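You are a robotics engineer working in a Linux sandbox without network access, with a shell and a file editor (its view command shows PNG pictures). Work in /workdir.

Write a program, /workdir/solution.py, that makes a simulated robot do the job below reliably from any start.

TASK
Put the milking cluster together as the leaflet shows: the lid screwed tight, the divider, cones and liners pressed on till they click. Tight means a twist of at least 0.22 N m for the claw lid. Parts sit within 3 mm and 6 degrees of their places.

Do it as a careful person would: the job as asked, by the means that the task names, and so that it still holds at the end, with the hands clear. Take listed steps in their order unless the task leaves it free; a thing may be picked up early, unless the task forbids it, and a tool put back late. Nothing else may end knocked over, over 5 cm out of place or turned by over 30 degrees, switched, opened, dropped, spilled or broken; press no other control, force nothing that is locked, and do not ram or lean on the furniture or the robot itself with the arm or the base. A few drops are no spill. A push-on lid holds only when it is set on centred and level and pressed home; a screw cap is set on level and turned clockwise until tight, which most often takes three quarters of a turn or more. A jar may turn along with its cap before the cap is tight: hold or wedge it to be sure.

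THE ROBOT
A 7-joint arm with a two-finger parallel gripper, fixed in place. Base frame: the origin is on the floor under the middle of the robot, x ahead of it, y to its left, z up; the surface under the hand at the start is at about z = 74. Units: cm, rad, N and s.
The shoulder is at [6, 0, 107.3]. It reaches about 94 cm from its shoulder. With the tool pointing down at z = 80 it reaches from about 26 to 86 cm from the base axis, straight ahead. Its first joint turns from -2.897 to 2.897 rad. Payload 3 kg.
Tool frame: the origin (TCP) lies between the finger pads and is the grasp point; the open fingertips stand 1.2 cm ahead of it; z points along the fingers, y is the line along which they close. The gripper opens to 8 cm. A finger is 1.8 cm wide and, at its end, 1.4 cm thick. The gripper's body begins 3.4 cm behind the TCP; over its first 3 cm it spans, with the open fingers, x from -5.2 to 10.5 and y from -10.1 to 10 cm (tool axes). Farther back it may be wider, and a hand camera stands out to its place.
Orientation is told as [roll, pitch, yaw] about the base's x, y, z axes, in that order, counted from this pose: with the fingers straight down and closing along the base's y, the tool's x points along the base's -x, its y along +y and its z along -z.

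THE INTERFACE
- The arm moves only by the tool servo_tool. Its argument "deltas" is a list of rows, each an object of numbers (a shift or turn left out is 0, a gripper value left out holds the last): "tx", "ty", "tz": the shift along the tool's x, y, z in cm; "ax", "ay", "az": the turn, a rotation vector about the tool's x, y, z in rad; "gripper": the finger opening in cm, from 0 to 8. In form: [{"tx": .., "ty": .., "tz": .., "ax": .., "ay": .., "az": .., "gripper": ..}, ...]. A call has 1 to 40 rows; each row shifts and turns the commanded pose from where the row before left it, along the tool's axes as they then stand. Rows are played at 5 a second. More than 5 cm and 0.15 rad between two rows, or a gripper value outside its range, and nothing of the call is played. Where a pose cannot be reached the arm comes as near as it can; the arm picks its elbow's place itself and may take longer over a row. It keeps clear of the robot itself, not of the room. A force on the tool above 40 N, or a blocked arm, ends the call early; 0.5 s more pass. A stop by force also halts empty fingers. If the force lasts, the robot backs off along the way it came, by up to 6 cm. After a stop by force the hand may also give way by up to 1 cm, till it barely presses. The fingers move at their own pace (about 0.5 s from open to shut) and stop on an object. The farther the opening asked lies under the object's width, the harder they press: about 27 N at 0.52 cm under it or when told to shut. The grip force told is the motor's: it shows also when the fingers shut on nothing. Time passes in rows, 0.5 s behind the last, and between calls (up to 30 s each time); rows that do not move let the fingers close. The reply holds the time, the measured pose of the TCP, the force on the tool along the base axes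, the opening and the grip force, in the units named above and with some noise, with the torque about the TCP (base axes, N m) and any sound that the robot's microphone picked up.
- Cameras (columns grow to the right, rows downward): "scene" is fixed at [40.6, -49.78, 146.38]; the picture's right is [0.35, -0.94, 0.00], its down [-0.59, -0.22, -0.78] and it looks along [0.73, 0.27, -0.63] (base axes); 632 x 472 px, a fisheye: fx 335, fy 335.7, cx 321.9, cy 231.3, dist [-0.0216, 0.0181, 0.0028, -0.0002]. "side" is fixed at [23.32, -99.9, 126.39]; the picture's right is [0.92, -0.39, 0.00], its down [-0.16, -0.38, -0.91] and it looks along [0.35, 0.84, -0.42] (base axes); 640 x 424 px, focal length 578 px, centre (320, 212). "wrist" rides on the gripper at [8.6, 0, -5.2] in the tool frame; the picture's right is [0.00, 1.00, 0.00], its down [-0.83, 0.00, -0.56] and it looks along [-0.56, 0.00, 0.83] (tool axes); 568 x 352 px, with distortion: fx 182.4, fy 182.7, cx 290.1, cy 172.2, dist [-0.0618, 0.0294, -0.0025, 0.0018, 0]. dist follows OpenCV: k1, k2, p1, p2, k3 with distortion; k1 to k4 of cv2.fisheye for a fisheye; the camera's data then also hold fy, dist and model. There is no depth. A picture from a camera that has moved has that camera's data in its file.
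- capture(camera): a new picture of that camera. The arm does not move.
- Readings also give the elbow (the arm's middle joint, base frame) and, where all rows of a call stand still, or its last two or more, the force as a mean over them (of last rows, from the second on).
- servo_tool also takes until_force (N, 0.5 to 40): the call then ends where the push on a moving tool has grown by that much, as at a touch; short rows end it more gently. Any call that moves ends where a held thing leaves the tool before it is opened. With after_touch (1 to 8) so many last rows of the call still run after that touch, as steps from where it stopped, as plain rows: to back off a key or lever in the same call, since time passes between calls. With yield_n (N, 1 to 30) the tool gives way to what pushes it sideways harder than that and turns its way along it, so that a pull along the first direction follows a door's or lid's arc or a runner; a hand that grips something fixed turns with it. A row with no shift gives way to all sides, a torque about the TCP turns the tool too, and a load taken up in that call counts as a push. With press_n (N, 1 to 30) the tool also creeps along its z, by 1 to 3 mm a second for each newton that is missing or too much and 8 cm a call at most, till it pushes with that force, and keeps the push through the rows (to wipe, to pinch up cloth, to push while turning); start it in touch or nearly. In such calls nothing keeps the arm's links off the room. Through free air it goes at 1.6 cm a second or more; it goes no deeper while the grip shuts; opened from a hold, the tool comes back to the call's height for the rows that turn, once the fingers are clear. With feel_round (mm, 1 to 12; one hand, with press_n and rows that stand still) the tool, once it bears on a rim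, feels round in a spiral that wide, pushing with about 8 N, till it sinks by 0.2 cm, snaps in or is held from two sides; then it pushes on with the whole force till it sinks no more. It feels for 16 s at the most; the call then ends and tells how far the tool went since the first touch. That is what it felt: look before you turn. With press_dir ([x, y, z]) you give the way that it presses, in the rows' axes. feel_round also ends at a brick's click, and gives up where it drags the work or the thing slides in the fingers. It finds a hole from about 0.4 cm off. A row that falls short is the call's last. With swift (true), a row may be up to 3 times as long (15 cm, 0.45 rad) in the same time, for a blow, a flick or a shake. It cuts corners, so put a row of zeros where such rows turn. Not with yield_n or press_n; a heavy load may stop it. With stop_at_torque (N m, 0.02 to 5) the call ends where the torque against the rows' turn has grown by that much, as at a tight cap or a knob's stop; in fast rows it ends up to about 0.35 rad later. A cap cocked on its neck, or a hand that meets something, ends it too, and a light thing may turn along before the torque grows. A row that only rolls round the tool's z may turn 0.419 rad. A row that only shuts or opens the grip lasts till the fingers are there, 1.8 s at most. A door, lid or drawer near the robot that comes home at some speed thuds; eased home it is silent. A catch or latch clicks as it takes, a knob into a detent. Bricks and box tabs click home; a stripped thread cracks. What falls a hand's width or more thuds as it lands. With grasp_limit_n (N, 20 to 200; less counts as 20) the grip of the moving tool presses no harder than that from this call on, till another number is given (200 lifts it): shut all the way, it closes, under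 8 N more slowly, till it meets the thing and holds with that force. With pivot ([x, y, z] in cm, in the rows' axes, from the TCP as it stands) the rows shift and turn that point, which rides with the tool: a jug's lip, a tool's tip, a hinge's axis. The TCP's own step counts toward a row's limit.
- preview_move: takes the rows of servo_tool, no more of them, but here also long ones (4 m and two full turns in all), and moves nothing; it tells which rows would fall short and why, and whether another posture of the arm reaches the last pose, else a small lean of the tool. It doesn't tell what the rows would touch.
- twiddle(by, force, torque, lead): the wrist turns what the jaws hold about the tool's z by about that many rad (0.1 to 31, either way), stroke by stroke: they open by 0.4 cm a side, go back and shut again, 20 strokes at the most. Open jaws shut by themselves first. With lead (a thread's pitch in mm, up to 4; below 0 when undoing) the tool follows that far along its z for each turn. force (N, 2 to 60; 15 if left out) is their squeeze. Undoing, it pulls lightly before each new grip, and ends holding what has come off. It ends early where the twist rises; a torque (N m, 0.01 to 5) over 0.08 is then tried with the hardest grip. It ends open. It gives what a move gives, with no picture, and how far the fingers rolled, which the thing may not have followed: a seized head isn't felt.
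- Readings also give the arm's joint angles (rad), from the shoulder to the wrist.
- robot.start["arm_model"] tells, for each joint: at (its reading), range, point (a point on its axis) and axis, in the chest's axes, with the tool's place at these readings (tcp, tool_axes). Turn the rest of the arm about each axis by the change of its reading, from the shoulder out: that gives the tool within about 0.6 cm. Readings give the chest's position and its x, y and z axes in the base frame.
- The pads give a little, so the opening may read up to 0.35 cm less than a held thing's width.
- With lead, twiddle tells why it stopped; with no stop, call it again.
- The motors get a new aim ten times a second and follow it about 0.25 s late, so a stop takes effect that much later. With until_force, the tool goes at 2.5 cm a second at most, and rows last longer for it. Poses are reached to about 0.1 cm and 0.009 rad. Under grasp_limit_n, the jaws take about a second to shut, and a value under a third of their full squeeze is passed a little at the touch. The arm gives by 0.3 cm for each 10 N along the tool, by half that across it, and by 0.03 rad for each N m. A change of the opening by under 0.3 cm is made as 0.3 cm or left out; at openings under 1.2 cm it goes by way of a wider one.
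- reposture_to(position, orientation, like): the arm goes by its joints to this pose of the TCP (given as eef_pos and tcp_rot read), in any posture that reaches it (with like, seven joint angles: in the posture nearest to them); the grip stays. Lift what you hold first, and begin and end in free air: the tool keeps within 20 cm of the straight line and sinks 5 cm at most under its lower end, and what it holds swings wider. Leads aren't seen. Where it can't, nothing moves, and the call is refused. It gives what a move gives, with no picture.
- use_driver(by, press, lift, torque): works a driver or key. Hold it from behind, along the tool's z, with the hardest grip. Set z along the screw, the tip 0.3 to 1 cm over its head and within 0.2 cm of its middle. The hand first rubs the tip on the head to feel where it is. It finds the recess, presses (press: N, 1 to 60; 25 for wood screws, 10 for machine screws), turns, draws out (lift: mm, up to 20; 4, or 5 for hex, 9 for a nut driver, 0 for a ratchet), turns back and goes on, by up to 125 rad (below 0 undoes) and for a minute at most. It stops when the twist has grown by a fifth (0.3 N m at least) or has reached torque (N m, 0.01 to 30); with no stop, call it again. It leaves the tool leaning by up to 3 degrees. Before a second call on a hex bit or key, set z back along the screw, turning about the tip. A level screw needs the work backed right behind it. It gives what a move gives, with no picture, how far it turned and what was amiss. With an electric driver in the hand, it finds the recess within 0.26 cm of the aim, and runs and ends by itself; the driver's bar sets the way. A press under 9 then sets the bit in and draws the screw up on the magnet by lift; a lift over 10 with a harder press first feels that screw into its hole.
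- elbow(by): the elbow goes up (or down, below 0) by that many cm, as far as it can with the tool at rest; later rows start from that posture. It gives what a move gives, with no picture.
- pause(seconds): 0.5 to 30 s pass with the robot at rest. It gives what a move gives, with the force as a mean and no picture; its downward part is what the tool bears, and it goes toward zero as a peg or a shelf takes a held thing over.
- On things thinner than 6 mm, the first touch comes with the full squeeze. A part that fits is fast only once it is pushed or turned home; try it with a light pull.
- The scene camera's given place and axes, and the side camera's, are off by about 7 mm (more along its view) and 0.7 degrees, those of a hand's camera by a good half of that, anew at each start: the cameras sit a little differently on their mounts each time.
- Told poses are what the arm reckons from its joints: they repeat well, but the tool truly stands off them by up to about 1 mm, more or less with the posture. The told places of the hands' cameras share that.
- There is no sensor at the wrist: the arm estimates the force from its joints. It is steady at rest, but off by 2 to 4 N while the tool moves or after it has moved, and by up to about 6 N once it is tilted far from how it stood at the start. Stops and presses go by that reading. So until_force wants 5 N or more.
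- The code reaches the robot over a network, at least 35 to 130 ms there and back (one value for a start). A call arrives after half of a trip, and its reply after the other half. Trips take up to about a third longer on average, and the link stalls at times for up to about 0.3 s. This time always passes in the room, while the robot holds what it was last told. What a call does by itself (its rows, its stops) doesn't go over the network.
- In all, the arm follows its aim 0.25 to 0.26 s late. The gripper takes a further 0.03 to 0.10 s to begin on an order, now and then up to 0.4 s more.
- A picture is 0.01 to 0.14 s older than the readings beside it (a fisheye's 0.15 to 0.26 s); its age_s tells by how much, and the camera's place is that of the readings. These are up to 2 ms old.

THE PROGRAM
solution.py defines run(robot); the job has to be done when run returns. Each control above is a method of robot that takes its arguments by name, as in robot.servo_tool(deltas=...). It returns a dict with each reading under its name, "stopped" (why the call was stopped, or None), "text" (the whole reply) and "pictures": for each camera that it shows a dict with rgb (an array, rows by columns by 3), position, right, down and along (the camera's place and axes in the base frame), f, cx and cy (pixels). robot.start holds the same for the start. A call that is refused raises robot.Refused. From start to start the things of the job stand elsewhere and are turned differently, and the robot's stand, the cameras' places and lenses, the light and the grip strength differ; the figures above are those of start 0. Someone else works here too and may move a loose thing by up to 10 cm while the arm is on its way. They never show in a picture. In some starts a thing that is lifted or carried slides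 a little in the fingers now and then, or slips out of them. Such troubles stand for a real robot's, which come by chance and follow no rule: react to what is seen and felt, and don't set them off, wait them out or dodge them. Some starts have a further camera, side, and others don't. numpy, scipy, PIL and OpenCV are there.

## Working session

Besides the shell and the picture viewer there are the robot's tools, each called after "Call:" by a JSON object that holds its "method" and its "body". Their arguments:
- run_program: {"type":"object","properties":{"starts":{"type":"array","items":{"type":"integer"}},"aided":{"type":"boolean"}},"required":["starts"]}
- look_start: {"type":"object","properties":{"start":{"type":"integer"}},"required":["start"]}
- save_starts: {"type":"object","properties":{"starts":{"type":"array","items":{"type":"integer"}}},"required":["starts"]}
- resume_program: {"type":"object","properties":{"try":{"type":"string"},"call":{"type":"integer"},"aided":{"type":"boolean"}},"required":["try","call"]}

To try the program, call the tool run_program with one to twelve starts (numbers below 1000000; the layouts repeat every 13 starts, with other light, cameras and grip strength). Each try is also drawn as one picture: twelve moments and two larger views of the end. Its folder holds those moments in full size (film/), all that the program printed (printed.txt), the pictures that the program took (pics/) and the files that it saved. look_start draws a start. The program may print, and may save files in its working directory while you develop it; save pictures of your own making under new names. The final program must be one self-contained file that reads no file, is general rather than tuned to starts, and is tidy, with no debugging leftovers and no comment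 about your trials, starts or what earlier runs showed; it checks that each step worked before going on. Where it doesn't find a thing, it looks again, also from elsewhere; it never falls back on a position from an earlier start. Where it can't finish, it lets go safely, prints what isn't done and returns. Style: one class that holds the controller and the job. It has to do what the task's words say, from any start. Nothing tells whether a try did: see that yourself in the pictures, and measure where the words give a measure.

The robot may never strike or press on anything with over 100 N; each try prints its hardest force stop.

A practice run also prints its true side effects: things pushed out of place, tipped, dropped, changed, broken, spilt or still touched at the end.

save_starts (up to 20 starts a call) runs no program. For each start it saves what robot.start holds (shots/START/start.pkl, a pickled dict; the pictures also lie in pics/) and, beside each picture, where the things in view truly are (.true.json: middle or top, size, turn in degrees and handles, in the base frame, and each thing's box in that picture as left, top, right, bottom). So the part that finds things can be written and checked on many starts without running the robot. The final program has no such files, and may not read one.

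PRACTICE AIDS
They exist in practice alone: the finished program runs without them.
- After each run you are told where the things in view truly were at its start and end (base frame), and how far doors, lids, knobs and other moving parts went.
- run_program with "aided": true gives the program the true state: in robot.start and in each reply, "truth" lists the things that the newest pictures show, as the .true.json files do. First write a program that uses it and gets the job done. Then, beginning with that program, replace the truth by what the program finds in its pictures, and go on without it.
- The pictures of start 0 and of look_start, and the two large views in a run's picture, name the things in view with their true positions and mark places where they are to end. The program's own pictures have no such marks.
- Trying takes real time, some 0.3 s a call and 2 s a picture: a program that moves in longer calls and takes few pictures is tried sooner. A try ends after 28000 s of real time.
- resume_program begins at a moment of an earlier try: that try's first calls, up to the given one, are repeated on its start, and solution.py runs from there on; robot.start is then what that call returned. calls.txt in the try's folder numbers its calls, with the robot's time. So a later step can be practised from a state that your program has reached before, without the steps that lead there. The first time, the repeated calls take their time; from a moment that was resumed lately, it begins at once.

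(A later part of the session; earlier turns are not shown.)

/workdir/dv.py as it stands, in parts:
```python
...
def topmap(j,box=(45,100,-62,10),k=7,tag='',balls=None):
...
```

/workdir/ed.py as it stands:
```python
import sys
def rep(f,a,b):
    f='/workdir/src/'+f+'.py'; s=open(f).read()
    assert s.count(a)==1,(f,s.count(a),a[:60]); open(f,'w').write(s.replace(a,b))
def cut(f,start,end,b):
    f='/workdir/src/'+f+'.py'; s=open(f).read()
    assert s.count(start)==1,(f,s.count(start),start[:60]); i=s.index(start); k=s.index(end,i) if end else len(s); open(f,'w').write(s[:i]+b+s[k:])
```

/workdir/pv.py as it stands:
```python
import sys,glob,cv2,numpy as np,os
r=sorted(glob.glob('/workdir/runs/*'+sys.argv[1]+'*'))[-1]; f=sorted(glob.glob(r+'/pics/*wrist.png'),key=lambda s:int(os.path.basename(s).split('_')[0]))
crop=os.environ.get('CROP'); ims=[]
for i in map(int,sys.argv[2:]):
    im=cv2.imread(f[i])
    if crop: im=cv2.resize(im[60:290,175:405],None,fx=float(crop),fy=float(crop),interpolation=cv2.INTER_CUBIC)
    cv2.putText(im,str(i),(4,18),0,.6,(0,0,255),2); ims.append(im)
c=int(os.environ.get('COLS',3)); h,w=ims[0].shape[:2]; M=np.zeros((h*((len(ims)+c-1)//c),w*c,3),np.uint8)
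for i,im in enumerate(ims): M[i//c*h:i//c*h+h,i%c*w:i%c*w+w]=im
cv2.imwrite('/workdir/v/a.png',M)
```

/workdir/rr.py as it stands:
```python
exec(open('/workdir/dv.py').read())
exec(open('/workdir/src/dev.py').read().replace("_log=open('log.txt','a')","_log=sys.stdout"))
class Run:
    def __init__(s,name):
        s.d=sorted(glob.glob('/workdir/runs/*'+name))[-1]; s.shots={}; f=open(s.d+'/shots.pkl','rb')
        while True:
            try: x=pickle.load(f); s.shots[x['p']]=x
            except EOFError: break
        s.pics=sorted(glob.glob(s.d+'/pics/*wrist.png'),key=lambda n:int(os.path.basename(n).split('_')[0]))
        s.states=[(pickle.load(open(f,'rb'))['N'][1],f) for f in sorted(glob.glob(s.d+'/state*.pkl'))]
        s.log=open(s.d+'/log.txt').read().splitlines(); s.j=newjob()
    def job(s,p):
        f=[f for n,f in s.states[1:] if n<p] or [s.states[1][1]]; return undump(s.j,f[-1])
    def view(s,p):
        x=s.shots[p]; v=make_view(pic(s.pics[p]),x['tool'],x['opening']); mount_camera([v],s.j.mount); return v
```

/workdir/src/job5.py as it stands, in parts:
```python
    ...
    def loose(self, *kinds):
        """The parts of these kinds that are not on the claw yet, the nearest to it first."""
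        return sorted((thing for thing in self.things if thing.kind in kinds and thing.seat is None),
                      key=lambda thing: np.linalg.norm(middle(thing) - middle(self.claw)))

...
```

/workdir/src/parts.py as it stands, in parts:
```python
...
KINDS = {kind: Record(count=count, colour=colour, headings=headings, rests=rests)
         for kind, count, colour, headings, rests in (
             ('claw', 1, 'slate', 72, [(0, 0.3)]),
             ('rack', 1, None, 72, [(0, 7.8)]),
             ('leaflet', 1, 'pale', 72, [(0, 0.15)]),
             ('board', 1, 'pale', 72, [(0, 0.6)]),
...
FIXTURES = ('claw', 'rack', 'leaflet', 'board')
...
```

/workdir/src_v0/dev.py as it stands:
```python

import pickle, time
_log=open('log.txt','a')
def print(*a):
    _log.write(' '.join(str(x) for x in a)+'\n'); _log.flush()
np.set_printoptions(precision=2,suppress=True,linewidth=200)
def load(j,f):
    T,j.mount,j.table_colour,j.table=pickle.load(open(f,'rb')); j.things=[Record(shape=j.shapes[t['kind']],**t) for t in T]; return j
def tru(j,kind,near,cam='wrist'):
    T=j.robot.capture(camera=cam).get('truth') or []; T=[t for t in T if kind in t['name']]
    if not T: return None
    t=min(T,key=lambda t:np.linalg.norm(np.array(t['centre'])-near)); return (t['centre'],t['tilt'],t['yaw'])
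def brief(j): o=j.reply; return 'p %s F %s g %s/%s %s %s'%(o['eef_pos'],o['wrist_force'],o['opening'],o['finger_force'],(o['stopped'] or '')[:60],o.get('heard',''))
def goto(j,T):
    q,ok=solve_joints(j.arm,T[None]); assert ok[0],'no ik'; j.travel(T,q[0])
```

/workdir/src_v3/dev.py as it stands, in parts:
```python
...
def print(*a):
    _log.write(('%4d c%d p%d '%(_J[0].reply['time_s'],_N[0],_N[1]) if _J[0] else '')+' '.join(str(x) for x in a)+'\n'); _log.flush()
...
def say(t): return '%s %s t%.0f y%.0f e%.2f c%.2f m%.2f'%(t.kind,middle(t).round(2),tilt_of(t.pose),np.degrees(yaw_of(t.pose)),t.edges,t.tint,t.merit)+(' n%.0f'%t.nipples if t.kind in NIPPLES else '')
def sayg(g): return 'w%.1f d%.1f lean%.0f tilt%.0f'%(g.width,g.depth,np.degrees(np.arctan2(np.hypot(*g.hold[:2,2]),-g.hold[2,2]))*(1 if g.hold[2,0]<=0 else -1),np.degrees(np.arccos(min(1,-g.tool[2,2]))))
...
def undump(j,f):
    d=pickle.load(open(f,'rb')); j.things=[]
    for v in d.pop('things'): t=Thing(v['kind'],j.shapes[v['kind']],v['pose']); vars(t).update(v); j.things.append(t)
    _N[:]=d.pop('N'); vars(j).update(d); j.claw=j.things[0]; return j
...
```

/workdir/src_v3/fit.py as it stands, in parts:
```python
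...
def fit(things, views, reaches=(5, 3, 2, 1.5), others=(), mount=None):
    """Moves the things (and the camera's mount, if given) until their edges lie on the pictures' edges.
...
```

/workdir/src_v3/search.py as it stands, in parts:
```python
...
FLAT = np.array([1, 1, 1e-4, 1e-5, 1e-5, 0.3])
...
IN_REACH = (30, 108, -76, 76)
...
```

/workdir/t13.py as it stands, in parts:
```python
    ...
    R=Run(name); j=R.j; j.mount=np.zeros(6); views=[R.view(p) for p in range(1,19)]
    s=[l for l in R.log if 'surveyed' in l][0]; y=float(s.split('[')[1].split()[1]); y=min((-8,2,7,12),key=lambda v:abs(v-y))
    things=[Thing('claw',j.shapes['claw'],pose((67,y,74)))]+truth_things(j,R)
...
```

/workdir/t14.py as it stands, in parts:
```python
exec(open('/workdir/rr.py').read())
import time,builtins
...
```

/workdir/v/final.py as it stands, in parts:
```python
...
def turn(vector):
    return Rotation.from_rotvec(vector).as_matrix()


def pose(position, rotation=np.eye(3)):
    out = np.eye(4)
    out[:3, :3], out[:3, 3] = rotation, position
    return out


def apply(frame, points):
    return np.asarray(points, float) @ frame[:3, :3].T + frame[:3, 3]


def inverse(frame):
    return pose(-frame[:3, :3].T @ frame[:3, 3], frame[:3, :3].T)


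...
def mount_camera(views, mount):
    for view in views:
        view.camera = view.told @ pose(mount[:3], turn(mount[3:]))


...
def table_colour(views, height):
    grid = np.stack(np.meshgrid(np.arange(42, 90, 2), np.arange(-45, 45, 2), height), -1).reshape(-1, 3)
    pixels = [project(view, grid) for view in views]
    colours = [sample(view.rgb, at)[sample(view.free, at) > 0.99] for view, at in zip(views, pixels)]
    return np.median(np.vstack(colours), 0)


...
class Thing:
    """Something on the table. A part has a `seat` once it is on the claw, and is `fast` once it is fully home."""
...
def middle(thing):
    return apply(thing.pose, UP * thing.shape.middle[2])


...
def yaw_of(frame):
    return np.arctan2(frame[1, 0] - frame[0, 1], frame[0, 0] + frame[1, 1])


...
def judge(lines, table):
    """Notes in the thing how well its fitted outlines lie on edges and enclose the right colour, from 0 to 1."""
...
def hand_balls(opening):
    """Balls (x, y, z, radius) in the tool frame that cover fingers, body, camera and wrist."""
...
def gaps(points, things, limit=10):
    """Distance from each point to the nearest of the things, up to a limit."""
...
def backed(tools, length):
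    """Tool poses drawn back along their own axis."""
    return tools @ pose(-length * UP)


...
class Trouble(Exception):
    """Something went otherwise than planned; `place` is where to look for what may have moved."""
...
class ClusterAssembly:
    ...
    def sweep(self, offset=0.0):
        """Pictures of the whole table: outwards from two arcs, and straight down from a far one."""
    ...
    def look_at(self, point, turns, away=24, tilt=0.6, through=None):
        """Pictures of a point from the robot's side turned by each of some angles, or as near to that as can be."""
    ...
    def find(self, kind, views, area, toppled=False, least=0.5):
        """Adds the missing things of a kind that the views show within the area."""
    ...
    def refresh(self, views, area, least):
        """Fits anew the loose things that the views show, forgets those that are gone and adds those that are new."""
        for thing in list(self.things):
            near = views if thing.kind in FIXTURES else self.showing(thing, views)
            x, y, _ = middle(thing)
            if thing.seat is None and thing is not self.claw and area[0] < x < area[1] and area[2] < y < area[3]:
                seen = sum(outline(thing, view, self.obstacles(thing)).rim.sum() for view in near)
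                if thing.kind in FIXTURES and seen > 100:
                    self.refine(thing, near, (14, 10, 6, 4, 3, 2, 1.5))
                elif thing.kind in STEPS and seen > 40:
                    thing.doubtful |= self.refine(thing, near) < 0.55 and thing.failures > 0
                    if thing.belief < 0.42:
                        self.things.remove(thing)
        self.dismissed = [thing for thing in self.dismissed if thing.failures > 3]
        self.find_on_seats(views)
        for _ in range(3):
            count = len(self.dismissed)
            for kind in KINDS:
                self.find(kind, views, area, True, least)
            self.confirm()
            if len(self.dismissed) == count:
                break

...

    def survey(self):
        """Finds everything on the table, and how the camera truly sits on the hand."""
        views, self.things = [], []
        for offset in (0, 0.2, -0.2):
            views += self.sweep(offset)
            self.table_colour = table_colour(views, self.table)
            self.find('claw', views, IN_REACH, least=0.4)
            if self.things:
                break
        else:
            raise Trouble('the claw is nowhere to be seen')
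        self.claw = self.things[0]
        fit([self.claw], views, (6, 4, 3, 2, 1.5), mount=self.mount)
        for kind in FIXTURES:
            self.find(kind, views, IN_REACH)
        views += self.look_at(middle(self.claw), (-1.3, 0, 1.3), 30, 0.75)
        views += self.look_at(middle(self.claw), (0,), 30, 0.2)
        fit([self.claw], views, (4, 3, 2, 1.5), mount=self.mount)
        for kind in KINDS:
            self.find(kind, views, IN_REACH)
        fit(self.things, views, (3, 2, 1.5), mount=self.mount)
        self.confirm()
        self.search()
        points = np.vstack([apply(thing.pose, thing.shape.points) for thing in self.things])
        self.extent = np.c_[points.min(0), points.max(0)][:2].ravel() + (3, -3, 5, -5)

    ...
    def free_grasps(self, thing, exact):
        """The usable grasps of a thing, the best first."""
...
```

```bash
cd /workdir && cat > t15.py <<'EOF'
exec(open('/workdir/rr.py').read())
import time,builtins
_log=open('/dev/null','w')
rng=np.random.default_rng(int(sys.argv[2])); scale=float(sys.argv[3])
def calibrate(j,c,views):
    for k in range(6):
        before=np.r_[c.pose[:3,3],j.mount]
        judge(fit([c],views,(12,10,8,6,5,4,3,2,1.5),mount=j.mount),j.table_colour)
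        if np.abs(np.r_[c.pose[:3,3],j.mount]-before).max()<0.03: break
    return k+1
for d in sorted(glob.glob('/workdir/runs/'+sys.argv[1])):
    R=Run(os.path.basename(d)); j=R.j; j.mount=np.zeros(6); views=[R.view(p) for p in range(1,19)]
    s=[l for l in R.log if 'surveyed' in l][0]; y=float(s.split('[')[1].split()[1]); y=min((-8,2,7,12),key=lambda v:abs(v-y))
    j.table_colour=table_colour(views[:14],74)
    c=Thing('claw',j.shapes['claw'],pose((67,y,74))); c.slack=FLAT; calibrate(j,c,views); true=c.pose.copy(); e0=c.edges
    err=rng.normal(0,np.array([.3,.3,.5,.006,.006,.006])*scale)
    for v in views: v.told=v.camera@inverse(pose(err[:3],turn(err[3:])))
    j.mount=np.zeros(6); mount_camera(views,j.mount); j.things=[]; j.dismissed=[]
    j.find('claw',views[:14],IN_REACH,least=0.1); c=j.things[0]; o='%s e%.2f off%s err%s%s m%.2f y%.0f'%(os.path.basename(d)[4:],e0,(true[:2,3]-(67,y)).round(2),err[:3].round(1),np.degrees(err[3:]).round(1),c.merit,np.degrees(yaw_of(c.pose)))
    for V in (views[:14],views):
        k=calibrate(j,c,V); o+=' | n%d e%.2f d%.2f dm%.2f'%(k,c.edges,np.linalg.norm(c.pose[:3,3]-true[:3,3]),np.linalg.norm(j.mount[:3]-err[:3]))
    builtins.print(o,flush=True)
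EOF
(python t15.py '03[35]*' 1 1.6 > v/c1.txt 2>&1 &) ; time python t15.py '03[12]*' 2 1.6 > v/c2.txt 2>&1; cat v/c1.txt v/c2.txt | cut -c1-170
```

```text
start52 e0.66 off[ 0.02 -0.09] err[0.2 0.4 0.3][-0.7  0.5  0.2] m0.56 y-0 | n2 e0.66 d0.00 dm0.03 | n1 e0.66 d0.00 dm0.00
start58 e0.65 off[-0.06 -0.12] err[-0.3  0.3  0.3][0.2 0.  0.3] m0.71 y0 | n2 e0.65 d0.00 dm0.01 | n1 e0.65 d0.00 dm0.00
start61 e0.63 off[0.11 0.17] err[-0.4 -0.1 -0.4][ 0.3  0.  -0.2] m0.59 y-0 | n2 e0.62 d0.01 dm0.03 | n1 e0.63 d0.00 dm0.00
start66 e0.70 off[-0.    0.01] err[-0.4 -0.1  0. ][-0.2  0.7  0.6] m0.78 y-0 | n2 e0.67 d0.00 dm0.02 | n1 e0.70 d0.00 dm0.00
start67 e0.66 off[0.08 0.05] err[-1.3 -0.9 -0.1][-0.2  0.1  0.1] m0.53 y-0 | n2 e0.65 d0.01 dm0.04 | n1 e0.66 d0.00 dm0.00
start68 e0.74 off[-0.1  -0.12] err[ 1.  -0.5 -0.3][1.1 0.4 0.4] m0.54 y-0 | n3 e0.72 d0.01 dm0.05 | n2 e0.74 d0.00 dm0.00
start69 e0.70 off[-0.09 -0.07] err[-0.2 -0.8  0.1][ 0.1 -0.7 -0.4] m0.60 y0 | n2 e0.67 d0.00 dm0.03 | n1 e0.70 d0.00 dm0.01
start102 e0.67 off[-0.05 -0.03] err[-0.  -0.5 -0.1][ 0.1  0.  -0.3] m0.72 y-0 | n2 e0.64 d0.01 dm0.01 | n1 e0.67 d0.00 dm0.00
start105 e0.66 off[-0.06 -0.04] err[0.3 0.4 0.3][-0.5  0.4 -0.3] m0.60 y-0 | n2 e0.65 d0.01 dm0.03 | n1 e0.66 d0.00 dm0.00
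start106 e0.67 off[-0.03  0.07] err[ 0.4 -0.5  0.7][-0.  -0.7 -0.2] m0.56 y-0 | n2 e0.65 d0.01 dm0.02 | n1 e0.66 d0.00 dm0.00
start52 e0.65 off[ 0.03 -0.11] err[ 0.1 -0.3 -0.3][-1.3  1.   0.6] m0.53 y-0 | n2 e0.65 d0.01 dm0.03 | n1 e0.65 d0.00 dm0.00
start53 e0.70 off[0.02 0.06] err[-0.2  0.4  0.2][-0.3  0.5 -0.2] m0.72 y-0 | n2 e0.68 d0.00 dm0.04 | n2 e0.70 d0.00 dm0.00
start54 e0.69 off[-0.02 -0.1 ] err[-0.2 -0.4  0.4][-0.1  0.3 -0.3] m0.64 y-0 | n2 e0.68 d0.00 dm0.03 | n1 e0.69 d0.00 dm0.00
start57 e0.72 off[0.05 0.02] err[ 0.1 -0.4  0.7][0.1 0.2 0.2] m0.62 y0 | n2 e0.69 d0.01 dm0.01 | n1 e0.72 d0.00 dm0.00
start60 e0.69 off[ 0.04 -0.12] err[-0.5  0.4  1.6][-0.9 -1.  -0.8] m0.43 y-0 | n4 e0.67 d0.01 dm0.02 | n1 e0.69 d0.00 dm0.00
start62 e0.67 off[0.08 0.05] err[0.4 0.1 0.9][0.4 0.1 0.2] m0.56 y0 | n2 e0.65 d0.01 dm0.02 | n1 e0.67 d0.00 dm0.00
start64 e0.70 off[0.12 0.07] err[-0.1  0.4 -0.9][-0.2  0.1  1. ] m0.53 y-0 | n2 e0.70 d0.00 dm0.05 | n2 e0.70 d0.00 dm0.00
start52 e0.65 off[ 0.02 -0.1 ] err[-0.4 -0.5 -0.5][ 0.5 -0.1  0.7] m0.58 y1 | n2 e0.65 d0.00 dm0.03 | n1 e0.65 d0.00 dm0.00
start55 e0.68 off[-0.03 -0.02] err[-0.9  0.5  0.8][-0.8  0.1  0.7] m0.51 y0 | n2 e0.67 d0.01 dm0.07 | n2 e0.68 d0.00 dm0.00
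start56 e0.69 off[0.08 0.09] err[0.  0.5 1.9][ 0.2 -0.2 -0.4] m0.53 y1 | n3 e0.68 d0.01 dm0.01 | n1 e0.69 d0.00 dm0.00
start57 e0.72 off[0.06 0.02] err[ 0.3 -0.1 -0.1][-0.1  0.4 -0.6] m0.75 y-0 | n2 e0.70 d0.00 dm0.01 | n1 e0.72 d0.00 dm0.00
start58 e0.64 off[-0.06 -0.11] err[-0.7 -1.2  1. ][ 0.   0.8 -0. ] m0.50 y0 | n3 e0.65 d0.01 dm0.02 | n1 e0.64 d0.00 dm0.00
start59 e0.61 off[ 0.03 -0.16] err[-0.4  0.2 -0.1][-0.7 -0.5  1. ] m0.50 y-0 | n2 e0.60 d0.01 dm0.04 | n2 e0.61 d0.00 dm0.00
start61 e0.63 off[0.12 0.16] err[ 0.2  0.2 -0.2][-0.4  0.5 -0.1] m0.65 y-0 | n2 e0.61 d0.01 dm0.05 | n2 e0.63 d0.00 dm0.00
start63 e0.65 off[0.03 0.03] err[-0.4 -0.1 -0.7][ 0.1  0.6 -0.5] m0.62 y-0 | n2 e0.62 d0.02 dm0.06 | n2 e0.65 d0.00 dm0.00
real	2m3.322s
user	2m1.240s
sys	0m1.101s
```

```bash
cd /workdir && for s in 100 101 102 103 104 106; do echo "$s: $(grep -B1 twiddle runs/034_start$s/calls.txt | tr '\n' ';')"; done; grep -h "STOP" runs/0[23]*/log.txt | sed 's/.*STOP //' | awk '{k=$1" "$(NF-1)" "$NF; n[k]++; if($3>m[k])m[k]=$3; l[k]=l[k]" "$3} END{for(k in n)print k,n[k],m[k],substr(l[k],1,70)}' | sort | cut -c1-160
```

```text
100: 313 412.6 s servo_tool;314 458.0 s twiddle;
101: 278 367.3 s servo_tool;279 378.2 s twiddle;280 418.0 s twiddle;
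102: 340 459.7 s servo_tool;341 505.7 s twiddle;
103: 275 379.5 s servo_tool;276 417.1 s twiddle;
104: 273 389.3 s servo_tool;274 426.5 s twiddle;
106: 379 509.0 s servo_tool;380 554.5 s twiddle;
servo_tool 'carry_out', 'pick'] 5 59  40 59 52 40 40
servo_tool 'mount_part', 'click'] 4 56  52 54 51 56
servo_tool 'mount_part', 'push'] 2 40  40 40
servo_tool 'mount_part', 'settle'] 1 42  42
servo_tool 'press_on', 'click'] 20 57  47 55 49 55 48 54 50 50 50 54 51 48 49 57 48 56 49 55 50 49
twiddle 'carry_out', 'mount_part'] 2 48  44 48
```

```bash
cd /workdir && python - <<'EOF'
from ed import *
cut('job2',"    def survey(self):","        for kind in KINDS:\n            self.find(kind, views, IN_REACH)\n",'''    def calibrate(self, views):
        """Fits the claw together with the camera's mount until both have settled; gives how well the views agree."""
        for _ in range(6):
            before = np.r_[middle(self.claw), self.mount]
            judge(fit([self.claw], views, (12, 10, 8, 6, 5, 4, 3, 2, 1.5), mount=self.mount), self.table_colour)
            if np.abs(np.r_[middle(self.claw), self.mount] - before).max() < 0.03:
                break
        return self.claw.edges

    def survey(self):
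        """Finds everything on the table, and how the camera truly sits on the hand."""
        views = []
        for offset in (0, 0.2, -0.2):
            self.things, self.mount = [], np.zeros(6)
            views += self.sweep(offset)
            mount_camera(views, self.mount)
            self.table_colour = table_colour(views, self.table)
            self.find('claw', views, IN_REACH, least=0.25)
            self.claw = self.things[0] if self.things else None
            if self.claw and self.calibrate(views) > 0.42:
                break
        else:
            raise Trouble('the claw is nowhere to be seen')
        for kind in FIXTURES:
            self.find(kind, views, IN_REACH)
        views += self.look_at(middle(self.claw), (-1.3, 0, 1.3), 30, 0.75)
        views += self.look_at(middle(self.claw), (0,), 30, 0.2)
        self.calibrate(views)
''')
EOF
cat > solution.py <<'EOF'
def run(robot):
    s = robot.start
    print({k: s.get(k) for k in ('time_s', 'eef_pos', 'wrist_force', 'opening', 'finger_force', 'stopped')})
EOF
sed -n 70,112p runs/034_start102/calls.txt | awk '{printf "%s:%s:%s ",$1,$2,substr($4,1,3)}'; echo; sed -n 250,345p runs/034_start106/calls.txt | awk '{printf "%s:%s:%s ",$1,$2,substr($4,1,3)}'
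```

```text
70:90.4:cap 71:117.9:ser 72:119.6:rep 73:121.2:rep 74:122.3:pau 75:122.3:cap 76:124.9:ser 77:125.9:ser 78:126.9:ser 79:127.8:ser 80:128.9:pau 81:129.0:cap 82:130.0:ser 83:132.0:ser 84:133.0:ser 85:134.0:ser 86:135.0:ser 87:136.0:ser 88:136.8:ser 89:138.5:ser 90:139.6:ser 91:140.8:ser 92:142.7:ser 93:144.0:rep 94:145.7:rep 95:146.9:rep 96:148.0:pau 97:148.1:cap 98:149.7:ser 99:151.7:ser 100:152.8:ser 101:155.0:ser 102:156.0:pau 103:156.1:cap 104:157.5:rep 105:158.5:pau 106:158.6:cap 107:165.6:ser 108:167.0:rep 109:169.1:rep 110:170.5:rep 111:172.0:rep 112:173.0:pau 
250:354.1:rep 251:355.1:rep 252:356.2:pau 253:356.3:cap 254:359.0:ser 255:360.0:ser 256:361.0:ser 257:362.1:ser 258:363.2:pau 259:363.3:cap 260:364.6:ser 261:365.6:ser 262:366.6:ser 263:367.6:ser 264:369.6:ser 265:370.6:ser 266:371.6:ser 267:372.6:ser 268:373.6:ser 269:374.9:ser 270:377.2:ser 271:378.3:rep 272:379.4:rep 273:381.1:rep 274:382.4:pau 275:382.5:cap 276:384.9:ser 277:386.7:ser 278:387.9:ser 279:390.1:ser 280:391.2:pau 281:391.3:cap 282:392.8:rep 283:394.1:rep 284:395.2:pau 285:395.3:cap 286:396.9:ser 287:398.5:rep 288:399.6:pau 289:399.8:cap 290:402.4:ser 291:403.4:ser 292:404.4:ser 293:405.4:ser 294:406.5:pau 295:406.6:cap 296:408.7:ser 297:409.7:ser 298:411.2:rep 299:412.7:rep 300:413.9:pau 301:414.0:cap 302:415.6:rep 303:417.3:rep 304:418.4:pau 305:418.5:cap 306:420.4:rep 307:422.2:rep 308:424.1:rep 309:425.2:pau 310:425.4:cap 311:426.8:ser 312:428.1:rep 313:429.3:pau 314:429.4:cap 315:432.0:ser 316:433.0:ser 317:434.1:pau 318:434.2:cap 319:436.3:ser 320:437.3:ser 321:438.8:rep 322:440.3:rep 323:441.4:pau 324:441.6:cap 325:443.2:rep 326:444.8:rep 327:445.9:pau 328:446.1:cap 329:448.0:rep 330:449.9:rep 331:451.7:rep 332:452.8:pau 333:452.9:cap 334:454.9:rep 335:456.6:rep 336:458.2:rep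 337:459.3:pau 338:459.4:cap 339:461.2:rep 340:462.8:rep 341:464.0:pau 342:464.1:cap 343:466.9:ser 344:468.0:rep 345:469.1:pau 
```

Call:
{"method": "resume_program", "body": {"try": "034_start102", "call": 92, "aided": true}}

```text
start 102: the program ran to its end; ended at 143 s after 0 calls; force stops 1, the hardest at 73 N; side effects: wj liner0 is still touched; picture: runs/036_start102/film.png
truly, at the start (base frame, cm): valve ball middle [84.0, 38.1, 75.0], turned -167.0 degrees; claw seal middle [73.7, 30.0, 75.8], turned -90.0 degrees; teat cup shell middle [56.8, -14.2, 79.9], turned 116.0 degrees; teat cup shell middle [57.6, -37.0, 79.9], turned -53.0 degrees; teat cup shell middle [71.5, -62.9, 79.9], turned 177.0 degrees; teat cup shell middle [63.1, -49.9, 79.9], turned -170.0 degrees; claw lid middle [66.7, 12.2, 76.5], turned 51.0 degrees; air divider middle [57.8, 35.0, 75.1], turned -79.0 degrees; amber sight cone middle [81.4, 1.9, 76.1], turned -152.0 degrees; teat cup liner middle [75.2, -7.1, 76.6], turned 37.0 degrees; amber sight cone middle [70.6, 39.3, 76.1], turned -124.0 degrees; teat cup liner middle [53.0, -48.5, 76.1], turned 98.0 degrees; amber sight cone middle [58.9, 14.2, 76.1], turned -178.0 degrees; teat cup liner middle [76.1, -16.7, 76.3], turned -18.0 degrees; amber sight cone middle [56.9, -3.1, 76.1], turned 75.0 degrees; teat cup liner middle [70.3, -34.1, 76.3], turned 103.0 degrees
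truly, at the end (base frame, cm): valve ball middle [84.0, 38.1, 75.0], turned -167.0 degrees; claw seal middle [73.7, 30.0, 75.8], turned -90.0 degrees; teat cup shell middle [56.8, -14.2, 79.9], turned 116.0 degrees; teat cup shell middle [57.6, -37.0, 79.9], turned -53.0 degrees; teat cup shell middle [71.5, -62.9, 79.9], turned 177.0 degrees; teat cup shell middle [63.1, -49.9, 79.9], turned -170.0 degrees; claw lid middle [66.7, 12.2, 76.5], turned 51.0 degrees; air divider middle [57.8, 35.0, 75.1], turned -79.0 degrees; amber sight cone middle [81.4, 1.9, 76.1], turned -152.0 degrees; teat cup liner middle [76.9, -5.9, 84.7], turned 25.0 degrees; amber sight cone middle [70.6, 39.3, 76.1], turned -124.0 degrees; teat cup liner middle [53.0, -48.5, 76.1], turned 98.0 degrees; amber sight cone middle [58.9, 14.2, 76.1], turned -178.0 degrees; teat cup liner middle [76.1, -16.7, 76.1], turned -12.0 degrees; amber sight cone middle [56.9, -3.1, 76.1], turned 75.0 degrees; teat cup liner middle [70.5, -34.4, 76.3], turned 91.0 degrees
{'time_s': 142.7, 'eef_pos': [76.43, -9.34, 85.19], 'wrist_force': [0.5, 0.5, -2.5], 'opening': 3.49, 'finger_force': 40.7, 'stopped': None}
```

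```bash
cd /workdir && cat > t16.py <<'EOF'
exec(open('/workdir/rr.py').read())
import builtins
R=Run('035_start102'); j=R.job(19); j.waiting=[]; j.dismissed=[]
undump(j,R.states[1][1]); 
t=min(j.loose('liner'),key=lambda t:np.linalg.norm(middle(t)-(75,-7,76.5))); t.failures=0
T=R.shots[20]['tool']@pose((0,0,3.5)); builtins.print(T.round(2),say(t))
b=hand_balls(7.4)
for away in (0,1,2):
  c=apply(backed(T,away),b[:,:3])
  for o in j.things:
    g=gaps(c,[o])-b[:,3]; k=g.argmin()
    if g[k]<1.5: builtins.print(away,o.kind,middle(o).round(1),'%.2f'%g[k],b[k],c[k].round(1))
cv2.imwrite('v/b.png',topmap(j,(58,92,-28,6),18,balls=np.c_[apply(T,b[:,:3]),b[:,3]][b[:,2]>-9]))
for g in j.free_grasps(t,False)[:8]: builtins.print(sayg(g),'%.2f'%g.cost,g.opening,g.blockers)
EOF
python t16.py 2>&1 | cut -c1-200; COLS=2 python pv.py 035_start102 19 20; python - <<'EOF'
import cv2,numpy as np
a=cv2.imread('/workdir/v/a.png'); b=cv2.imread('/workdir/v/b.png'); a=np.vstack([a[:,:568],a[:,568:]]); M=np.zeros((704,568+b.shape[1],3),np.uint8); M[:,:568]=a; M[:b.shape[0],568:]=b; cv2.imwrite('/workdir/v/a.png',M)
EOF
```

```text
[[ -0.08  -0.98  -0.18  74.76]
 [ -0.94   0.14  -0.3  -10.34]
 [  0.32   0.15  -0.94  77.39]
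 [  0.     0.     0.     1.  ]] liner [75.11 -7.11 76.58] t77 y-95 e0.83 c1.00 m1.21
0 claw [67.  -8.  76.8] 0.13 [ 0.   4.8 -1.6  1. ] [70.3 -9.2 79.6]
0 liner [75.1 -7.1 76.6] 0.18 [ 0.   0.  -5.5  2.5] [75.8 -8.7 82.5]
0 liner [ 76.1 -16.7  76.1] 1.34 [ 0.6 -4.8  0.9  0.3] [ 79.2 -11.8  76. ]
1 claw [67.  -8.  76.8] 0.19 [-0.6  4.8  0.9  0.3] [70.1 -9.1 78. ]
1 liner [75.1 -7.1 76.6] 0.94 [-0.25 -4.4   0.4   0.7 ] [ 79.2 -10.5  77.2]
2 claw [67.  -8.  76.8] 0.44 [-0.6  4.8  0.9  0.3] [70.3 -8.8 78.9]
2 liner [75.1 -7.1 76.6] 1.11 [-0.6 -4.   0.9  0.3] [ 78.9 -10.   77.6]
w5.4 d0.0 lean-96 tilt21 0.85 7.4 []
w5.4 d0.0 lean-88 tilt14 0.89 7.4 []
w5.4 d0.0 lean-96 tilt27 1.02 7.4 []
w5.4 d0.7 lean72 tilt19 1.02 7.4 []
w5.4 d0.7 lean64 tilt22 1.12 7.4 []
w5.4 d0.7 lean-88 tilt14 1.13 7.4 []
w5.4 d0.0 lean-96 tilt27 1.16 6.4 []
w5.4 d0.7 lean72 tilt10 1.16 7.4 []
```

View /workdir/v/a.png

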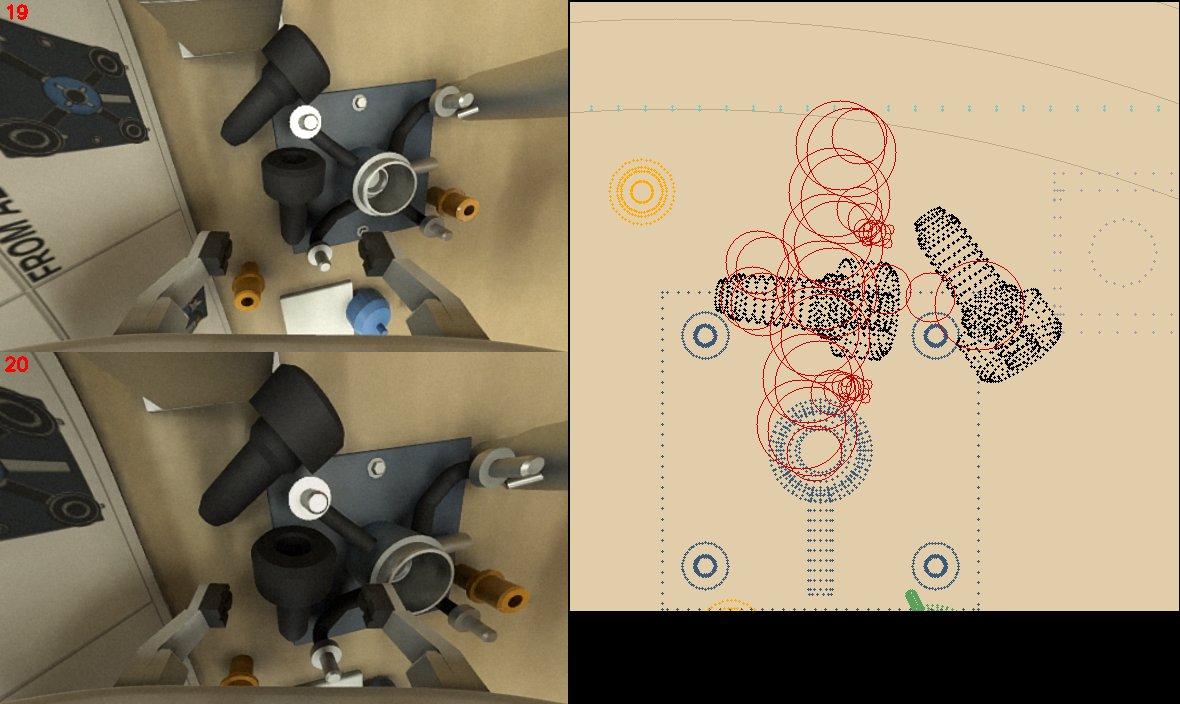

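Call:
{"method": "resume_program", "body": {"try": "034_start106", "call": 379, "aided": true}}

```text
start 106: the program ran to its end; ended at 509 s after 0 calls; force stops 1, the hardest at 76 N; side effects: wj claw lid is still touched; picture: runs/037_start106/film.png
truly, at the start (base frame, cm): valve ball middle [73.8, 47.9, 75.0], turned -179.0 degrees; claw seal middle [78.0, 40.0, 75.8], turned -90.0 degrees; teat cup shell middle [78.4, 2.0, 79.9], turned 64.0 degrees; teat cup shell middle [61.5, -17.3, 79.9], turned 5.0 degrees; teat cup shell middle [44.3, -5.1, 79.9], turned -72.0 degrees; teat cup shell middle [63.4, -33.5, 79.9], turned -160.0 degrees; claw lid middle [77.4, 12.0, 76.3], turned -132.0 degrees; air divider middle [66.5, 7.4, 75.6], turned -24.0 degrees; amber sight cone middle [48.5, 17.3, 76.1], turned -80.0 degrees; teat cup liner middle [69.0, -19.3, 76.1], turned -84.0 degrees; amber sight cone middle [51.2, 29.1, 76.1], turned -102.0 degrees; teat cup liner middle [55.3, 0.9, 76.1], turned 62.0 degrees; amber sight cone middle [52.4, 7.6, 76.1], turned -57.0 degrees; teat cup liner middle [51.2, -32.3, 76.1], turned 147.0 degrees; amber sight cone middle [57.5, 33.9, 76.1], turned 177.0 degrees; teat cup liner middle [82.0, -35.1, 76.3], turned 138.0 degrees
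truly, at the end (base frame, cm): valve ball middle [66.9, 2.0, 77.2], turned 166.0 degrees; claw seal middle [67.0, 2.0, 78.7], turned -110.0 degrees; teat cup shell middle [65.3, 26.1, 79.9], turned 95.0 degrees; teat cup shell middle [61.5, -17.3, 79.9], turned 5.0 degrees; teat cup shell middle [44.3, -5.1, 79.9], turned -72.0 degrees; teat cup shell middle [63.4, -33.5, 79.9], turned -160.0 degrees; claw lid middle [67.0, 2.0, 81.3], turned -167.0 degrees; air divider middle [66.5, 7.4, 75.6], turned -24.0 degrees; amber sight cone middle [48.5, 17.3, 76.1], turned -80.0 degrees; teat cup liner middle [69.0, -19.3, 76.1], turned -84.0 degrees; amber sight cone middle [51.2, 29.1, 76.1], turned -102.0 degrees; teat cup liner middle [55.3, 0.9, 76.1], turned 62.0 degrees; amber sight cone middle [52.4, 7.6, 76.1], turned -57.0 degrees; teat cup liner middle [51.2, -32.3, 76.1], turned 147.0 degrees; amber sight cone middle [57.5, 33.9, 76.1], turned 177.0 degrees; teat cup liner middle [82.0, -35.1, 76.3], turned 138.0 degrees
{'time_s': 509.0, 'eef_pos': [66.96, 1.97, 80.9], 'wrist_force': [-4.3, -2.1, 11.3], 'opening': 5.89, 'finger_force': 29.9, 'stopped': None}
```

```bash
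cd /workdir && sed -n 343,381p runs/034_start106/calls.txt | awk '{printf "%s:%s:%s ",$1,$2,substr($4,1,3)}'; echo; awk '$4=="servo_tool"{d=$2-p; if(d<0.9)printf "%s:%.1f ",$1,d} {p=$2}' runs/034_start106/calls.txt | cut -c1-900; echo; grep -n "lid" runs/035_start106/log.txt | cut -c1-190 | head -22; grep gripped runs/035_start106/log.txt | cut -c1-120 | head -3
```

```text
343:466.9:ser 344:468.0:rep 345:469.1:pau 346:469.2:cap 347:472.1:ser 348:473.1:ser 349:474.1:ser 350:475.1:ser 351:476.2:pau 352:476.3:cap 353:477.6:ser 354:478.6:ser 355:479.6:ser 356:480.6:ser 357:482.6:ser 358:483.6:ser 359:484.6:ser 360:485.6:ser 361:486.6:ser 362:487.8:ser 363:490.1:ser 364:492.0:rep 365:495.0:ser 366:496.0:ser 367:497.0:ser 368:498.0:ser 369:499.1:pau 370:499.2:cap 371:500.7:ser 372:501.7:ser 373:502.7:ser 374:503.7:ser 375:504.8:pau 376:506.0:ser 377:507.0:ser 378:508.0:ser 379:509.0:ser 380:554.5:twi 381:555.5:ser 
186:0.6 429:0.9 

13:  93 c69 p18   found lid [77.27 12.02 76.45] t0 y-0 e0.78 c0.82 m1.17
49: 289 c202 p31 plan lid [77.26 12.03 76.45] t0 y-0 e0.78 c0.82 m1.17 seat cost 1.0 w6.0 d0.4 lean0 tilt0 ['shell']
58: 332 c237 p36 plan lid [77.26 12.03 76.45] t0 y-0 e0.78 c0.82 m1.17 seat cost 0.3 w6.0 d0.4 lean0 tilt0 []
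59: 337 c241 p37   track lid [77.32 11.96 76.45] t0 y-0 e0.70 c0.34 m1.17 shift 0.10 turn -0.0 | true-est [ 0.08  0.04 -0.15] tilt 5 yaw -132
60: 344 c247 p38   track lid [77.31 11.95 76.45] t0 y-0 e0.39 c0.11 m1.17 shift 0.02 turn -0.0 | true-est [ 0.09  0.05 -0.15] tilt 5 yaw -132
61: 344 c247 p38 TROUBLE the lid is not where it was [77.32 11.96 76.45] p [77.27, 11.99, 79.29] F [0.1, -0.5, -1.1] g 7.99/0.1   
62: 362 c262 p41 plan lid [77.27 12.01 76.45] t0 y0 e0.72 c0.78 m1.17 seat cost 0.6 w6.0 d0.4 lean0 tilt0 []
63: 366 c266 p42   track lid [77.32 11.96 76.45] t0 y0 e0.71 c0.32 m1.17 shift 0.07 turn -0.0 | true-est [ 0.08  0.04 -0.15] tilt 5 yaw -132
64: 370 c269 p43   track lid [77.31 11.95 76.45] t0 y0 e0.42 c0.08 m1.17 shift 0.02 turn -0.0 | true-est [ 0.09  0.05 -0.15] tilt 5 yaw -132
65: 370 c269 p43 TROUBLE the lid is not where it was [77.32 11.96 76.45] p [77.32, 11.95, 79.38] F [0.9, 0.1, -2.0] g 7.99/0.1   
66: 401 c294 p48   confirm lid [77.33 12.04 76.36] t4 y1 e0.77 c0.71 m0.78 | true-est [ 0.07 -0.04 -0.06] tilt 5 yaw -132 [(4, 0.78), (4, 0.78), (146, 0.46)]
67: 401 c294 p48 plan lid [77.33 12.04 76.36] t4 y1 e0.77 c0.71 m0.78 seat cost 0.6 w6.0 d0.4 lean0 tilt4 []
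68: 406 c298 p49   track lid [77.32 12.03 76.36] t4 y-11 e0.85 c0.45 m0.78 shift 0.02 turn -11.3 | true-est [ 0.08 -0.03 -0.06] tilt 5 yaw -132
69: 413 c304 p50   track lid [77.3  12.05 76.36] t4 y-9 e0.67 c0.15 m0.78 shift 0.02 turn 1.9 | true-est [ 0.1  -0.05 -0.06] tilt 5 yaw -132
72: 436 c322 p51   hold lid e0.41 [-0.01  0.    0.22] across 0.16 1.2 | true-est [-0.03 -0.03 -0.2 ] tilt 2 yaw -133
79: 498 c345 p54   inspect lid [66.99  2.05 80.98] t1 y60 e0.72 c0.76 m0.78 [ 0.02 -0.01  0.08] | true-est [ 0.01 -0.05 -0.08] tilt 0 yaw 41
359:1664 c1242 p151   slid p [60.66, -29.72, 82.14] F [0.7, 1.0, -16.0] g 6.98/30.0  
392:1875 c1381 p168   slid p [75.54, -31.92, 82.1] F [2.3, -1.3, -14.9] g 6.98/30.7  
 145 c89 p20   gripped p [73.76, 47.91, 75.63] F [0.6, 1.3, -2.5] g 1.85/29.7  
 199 c132 p24   gripped p [75.22, 40.01, 76.53] F [1.4, 1.4, -1.7] g 0.4/30.1  
 313 c221 p33   gripped p [77.75, 2.39, 84.33] F [1.0, -0.5, -0.6] g 4.25/30.1  
```

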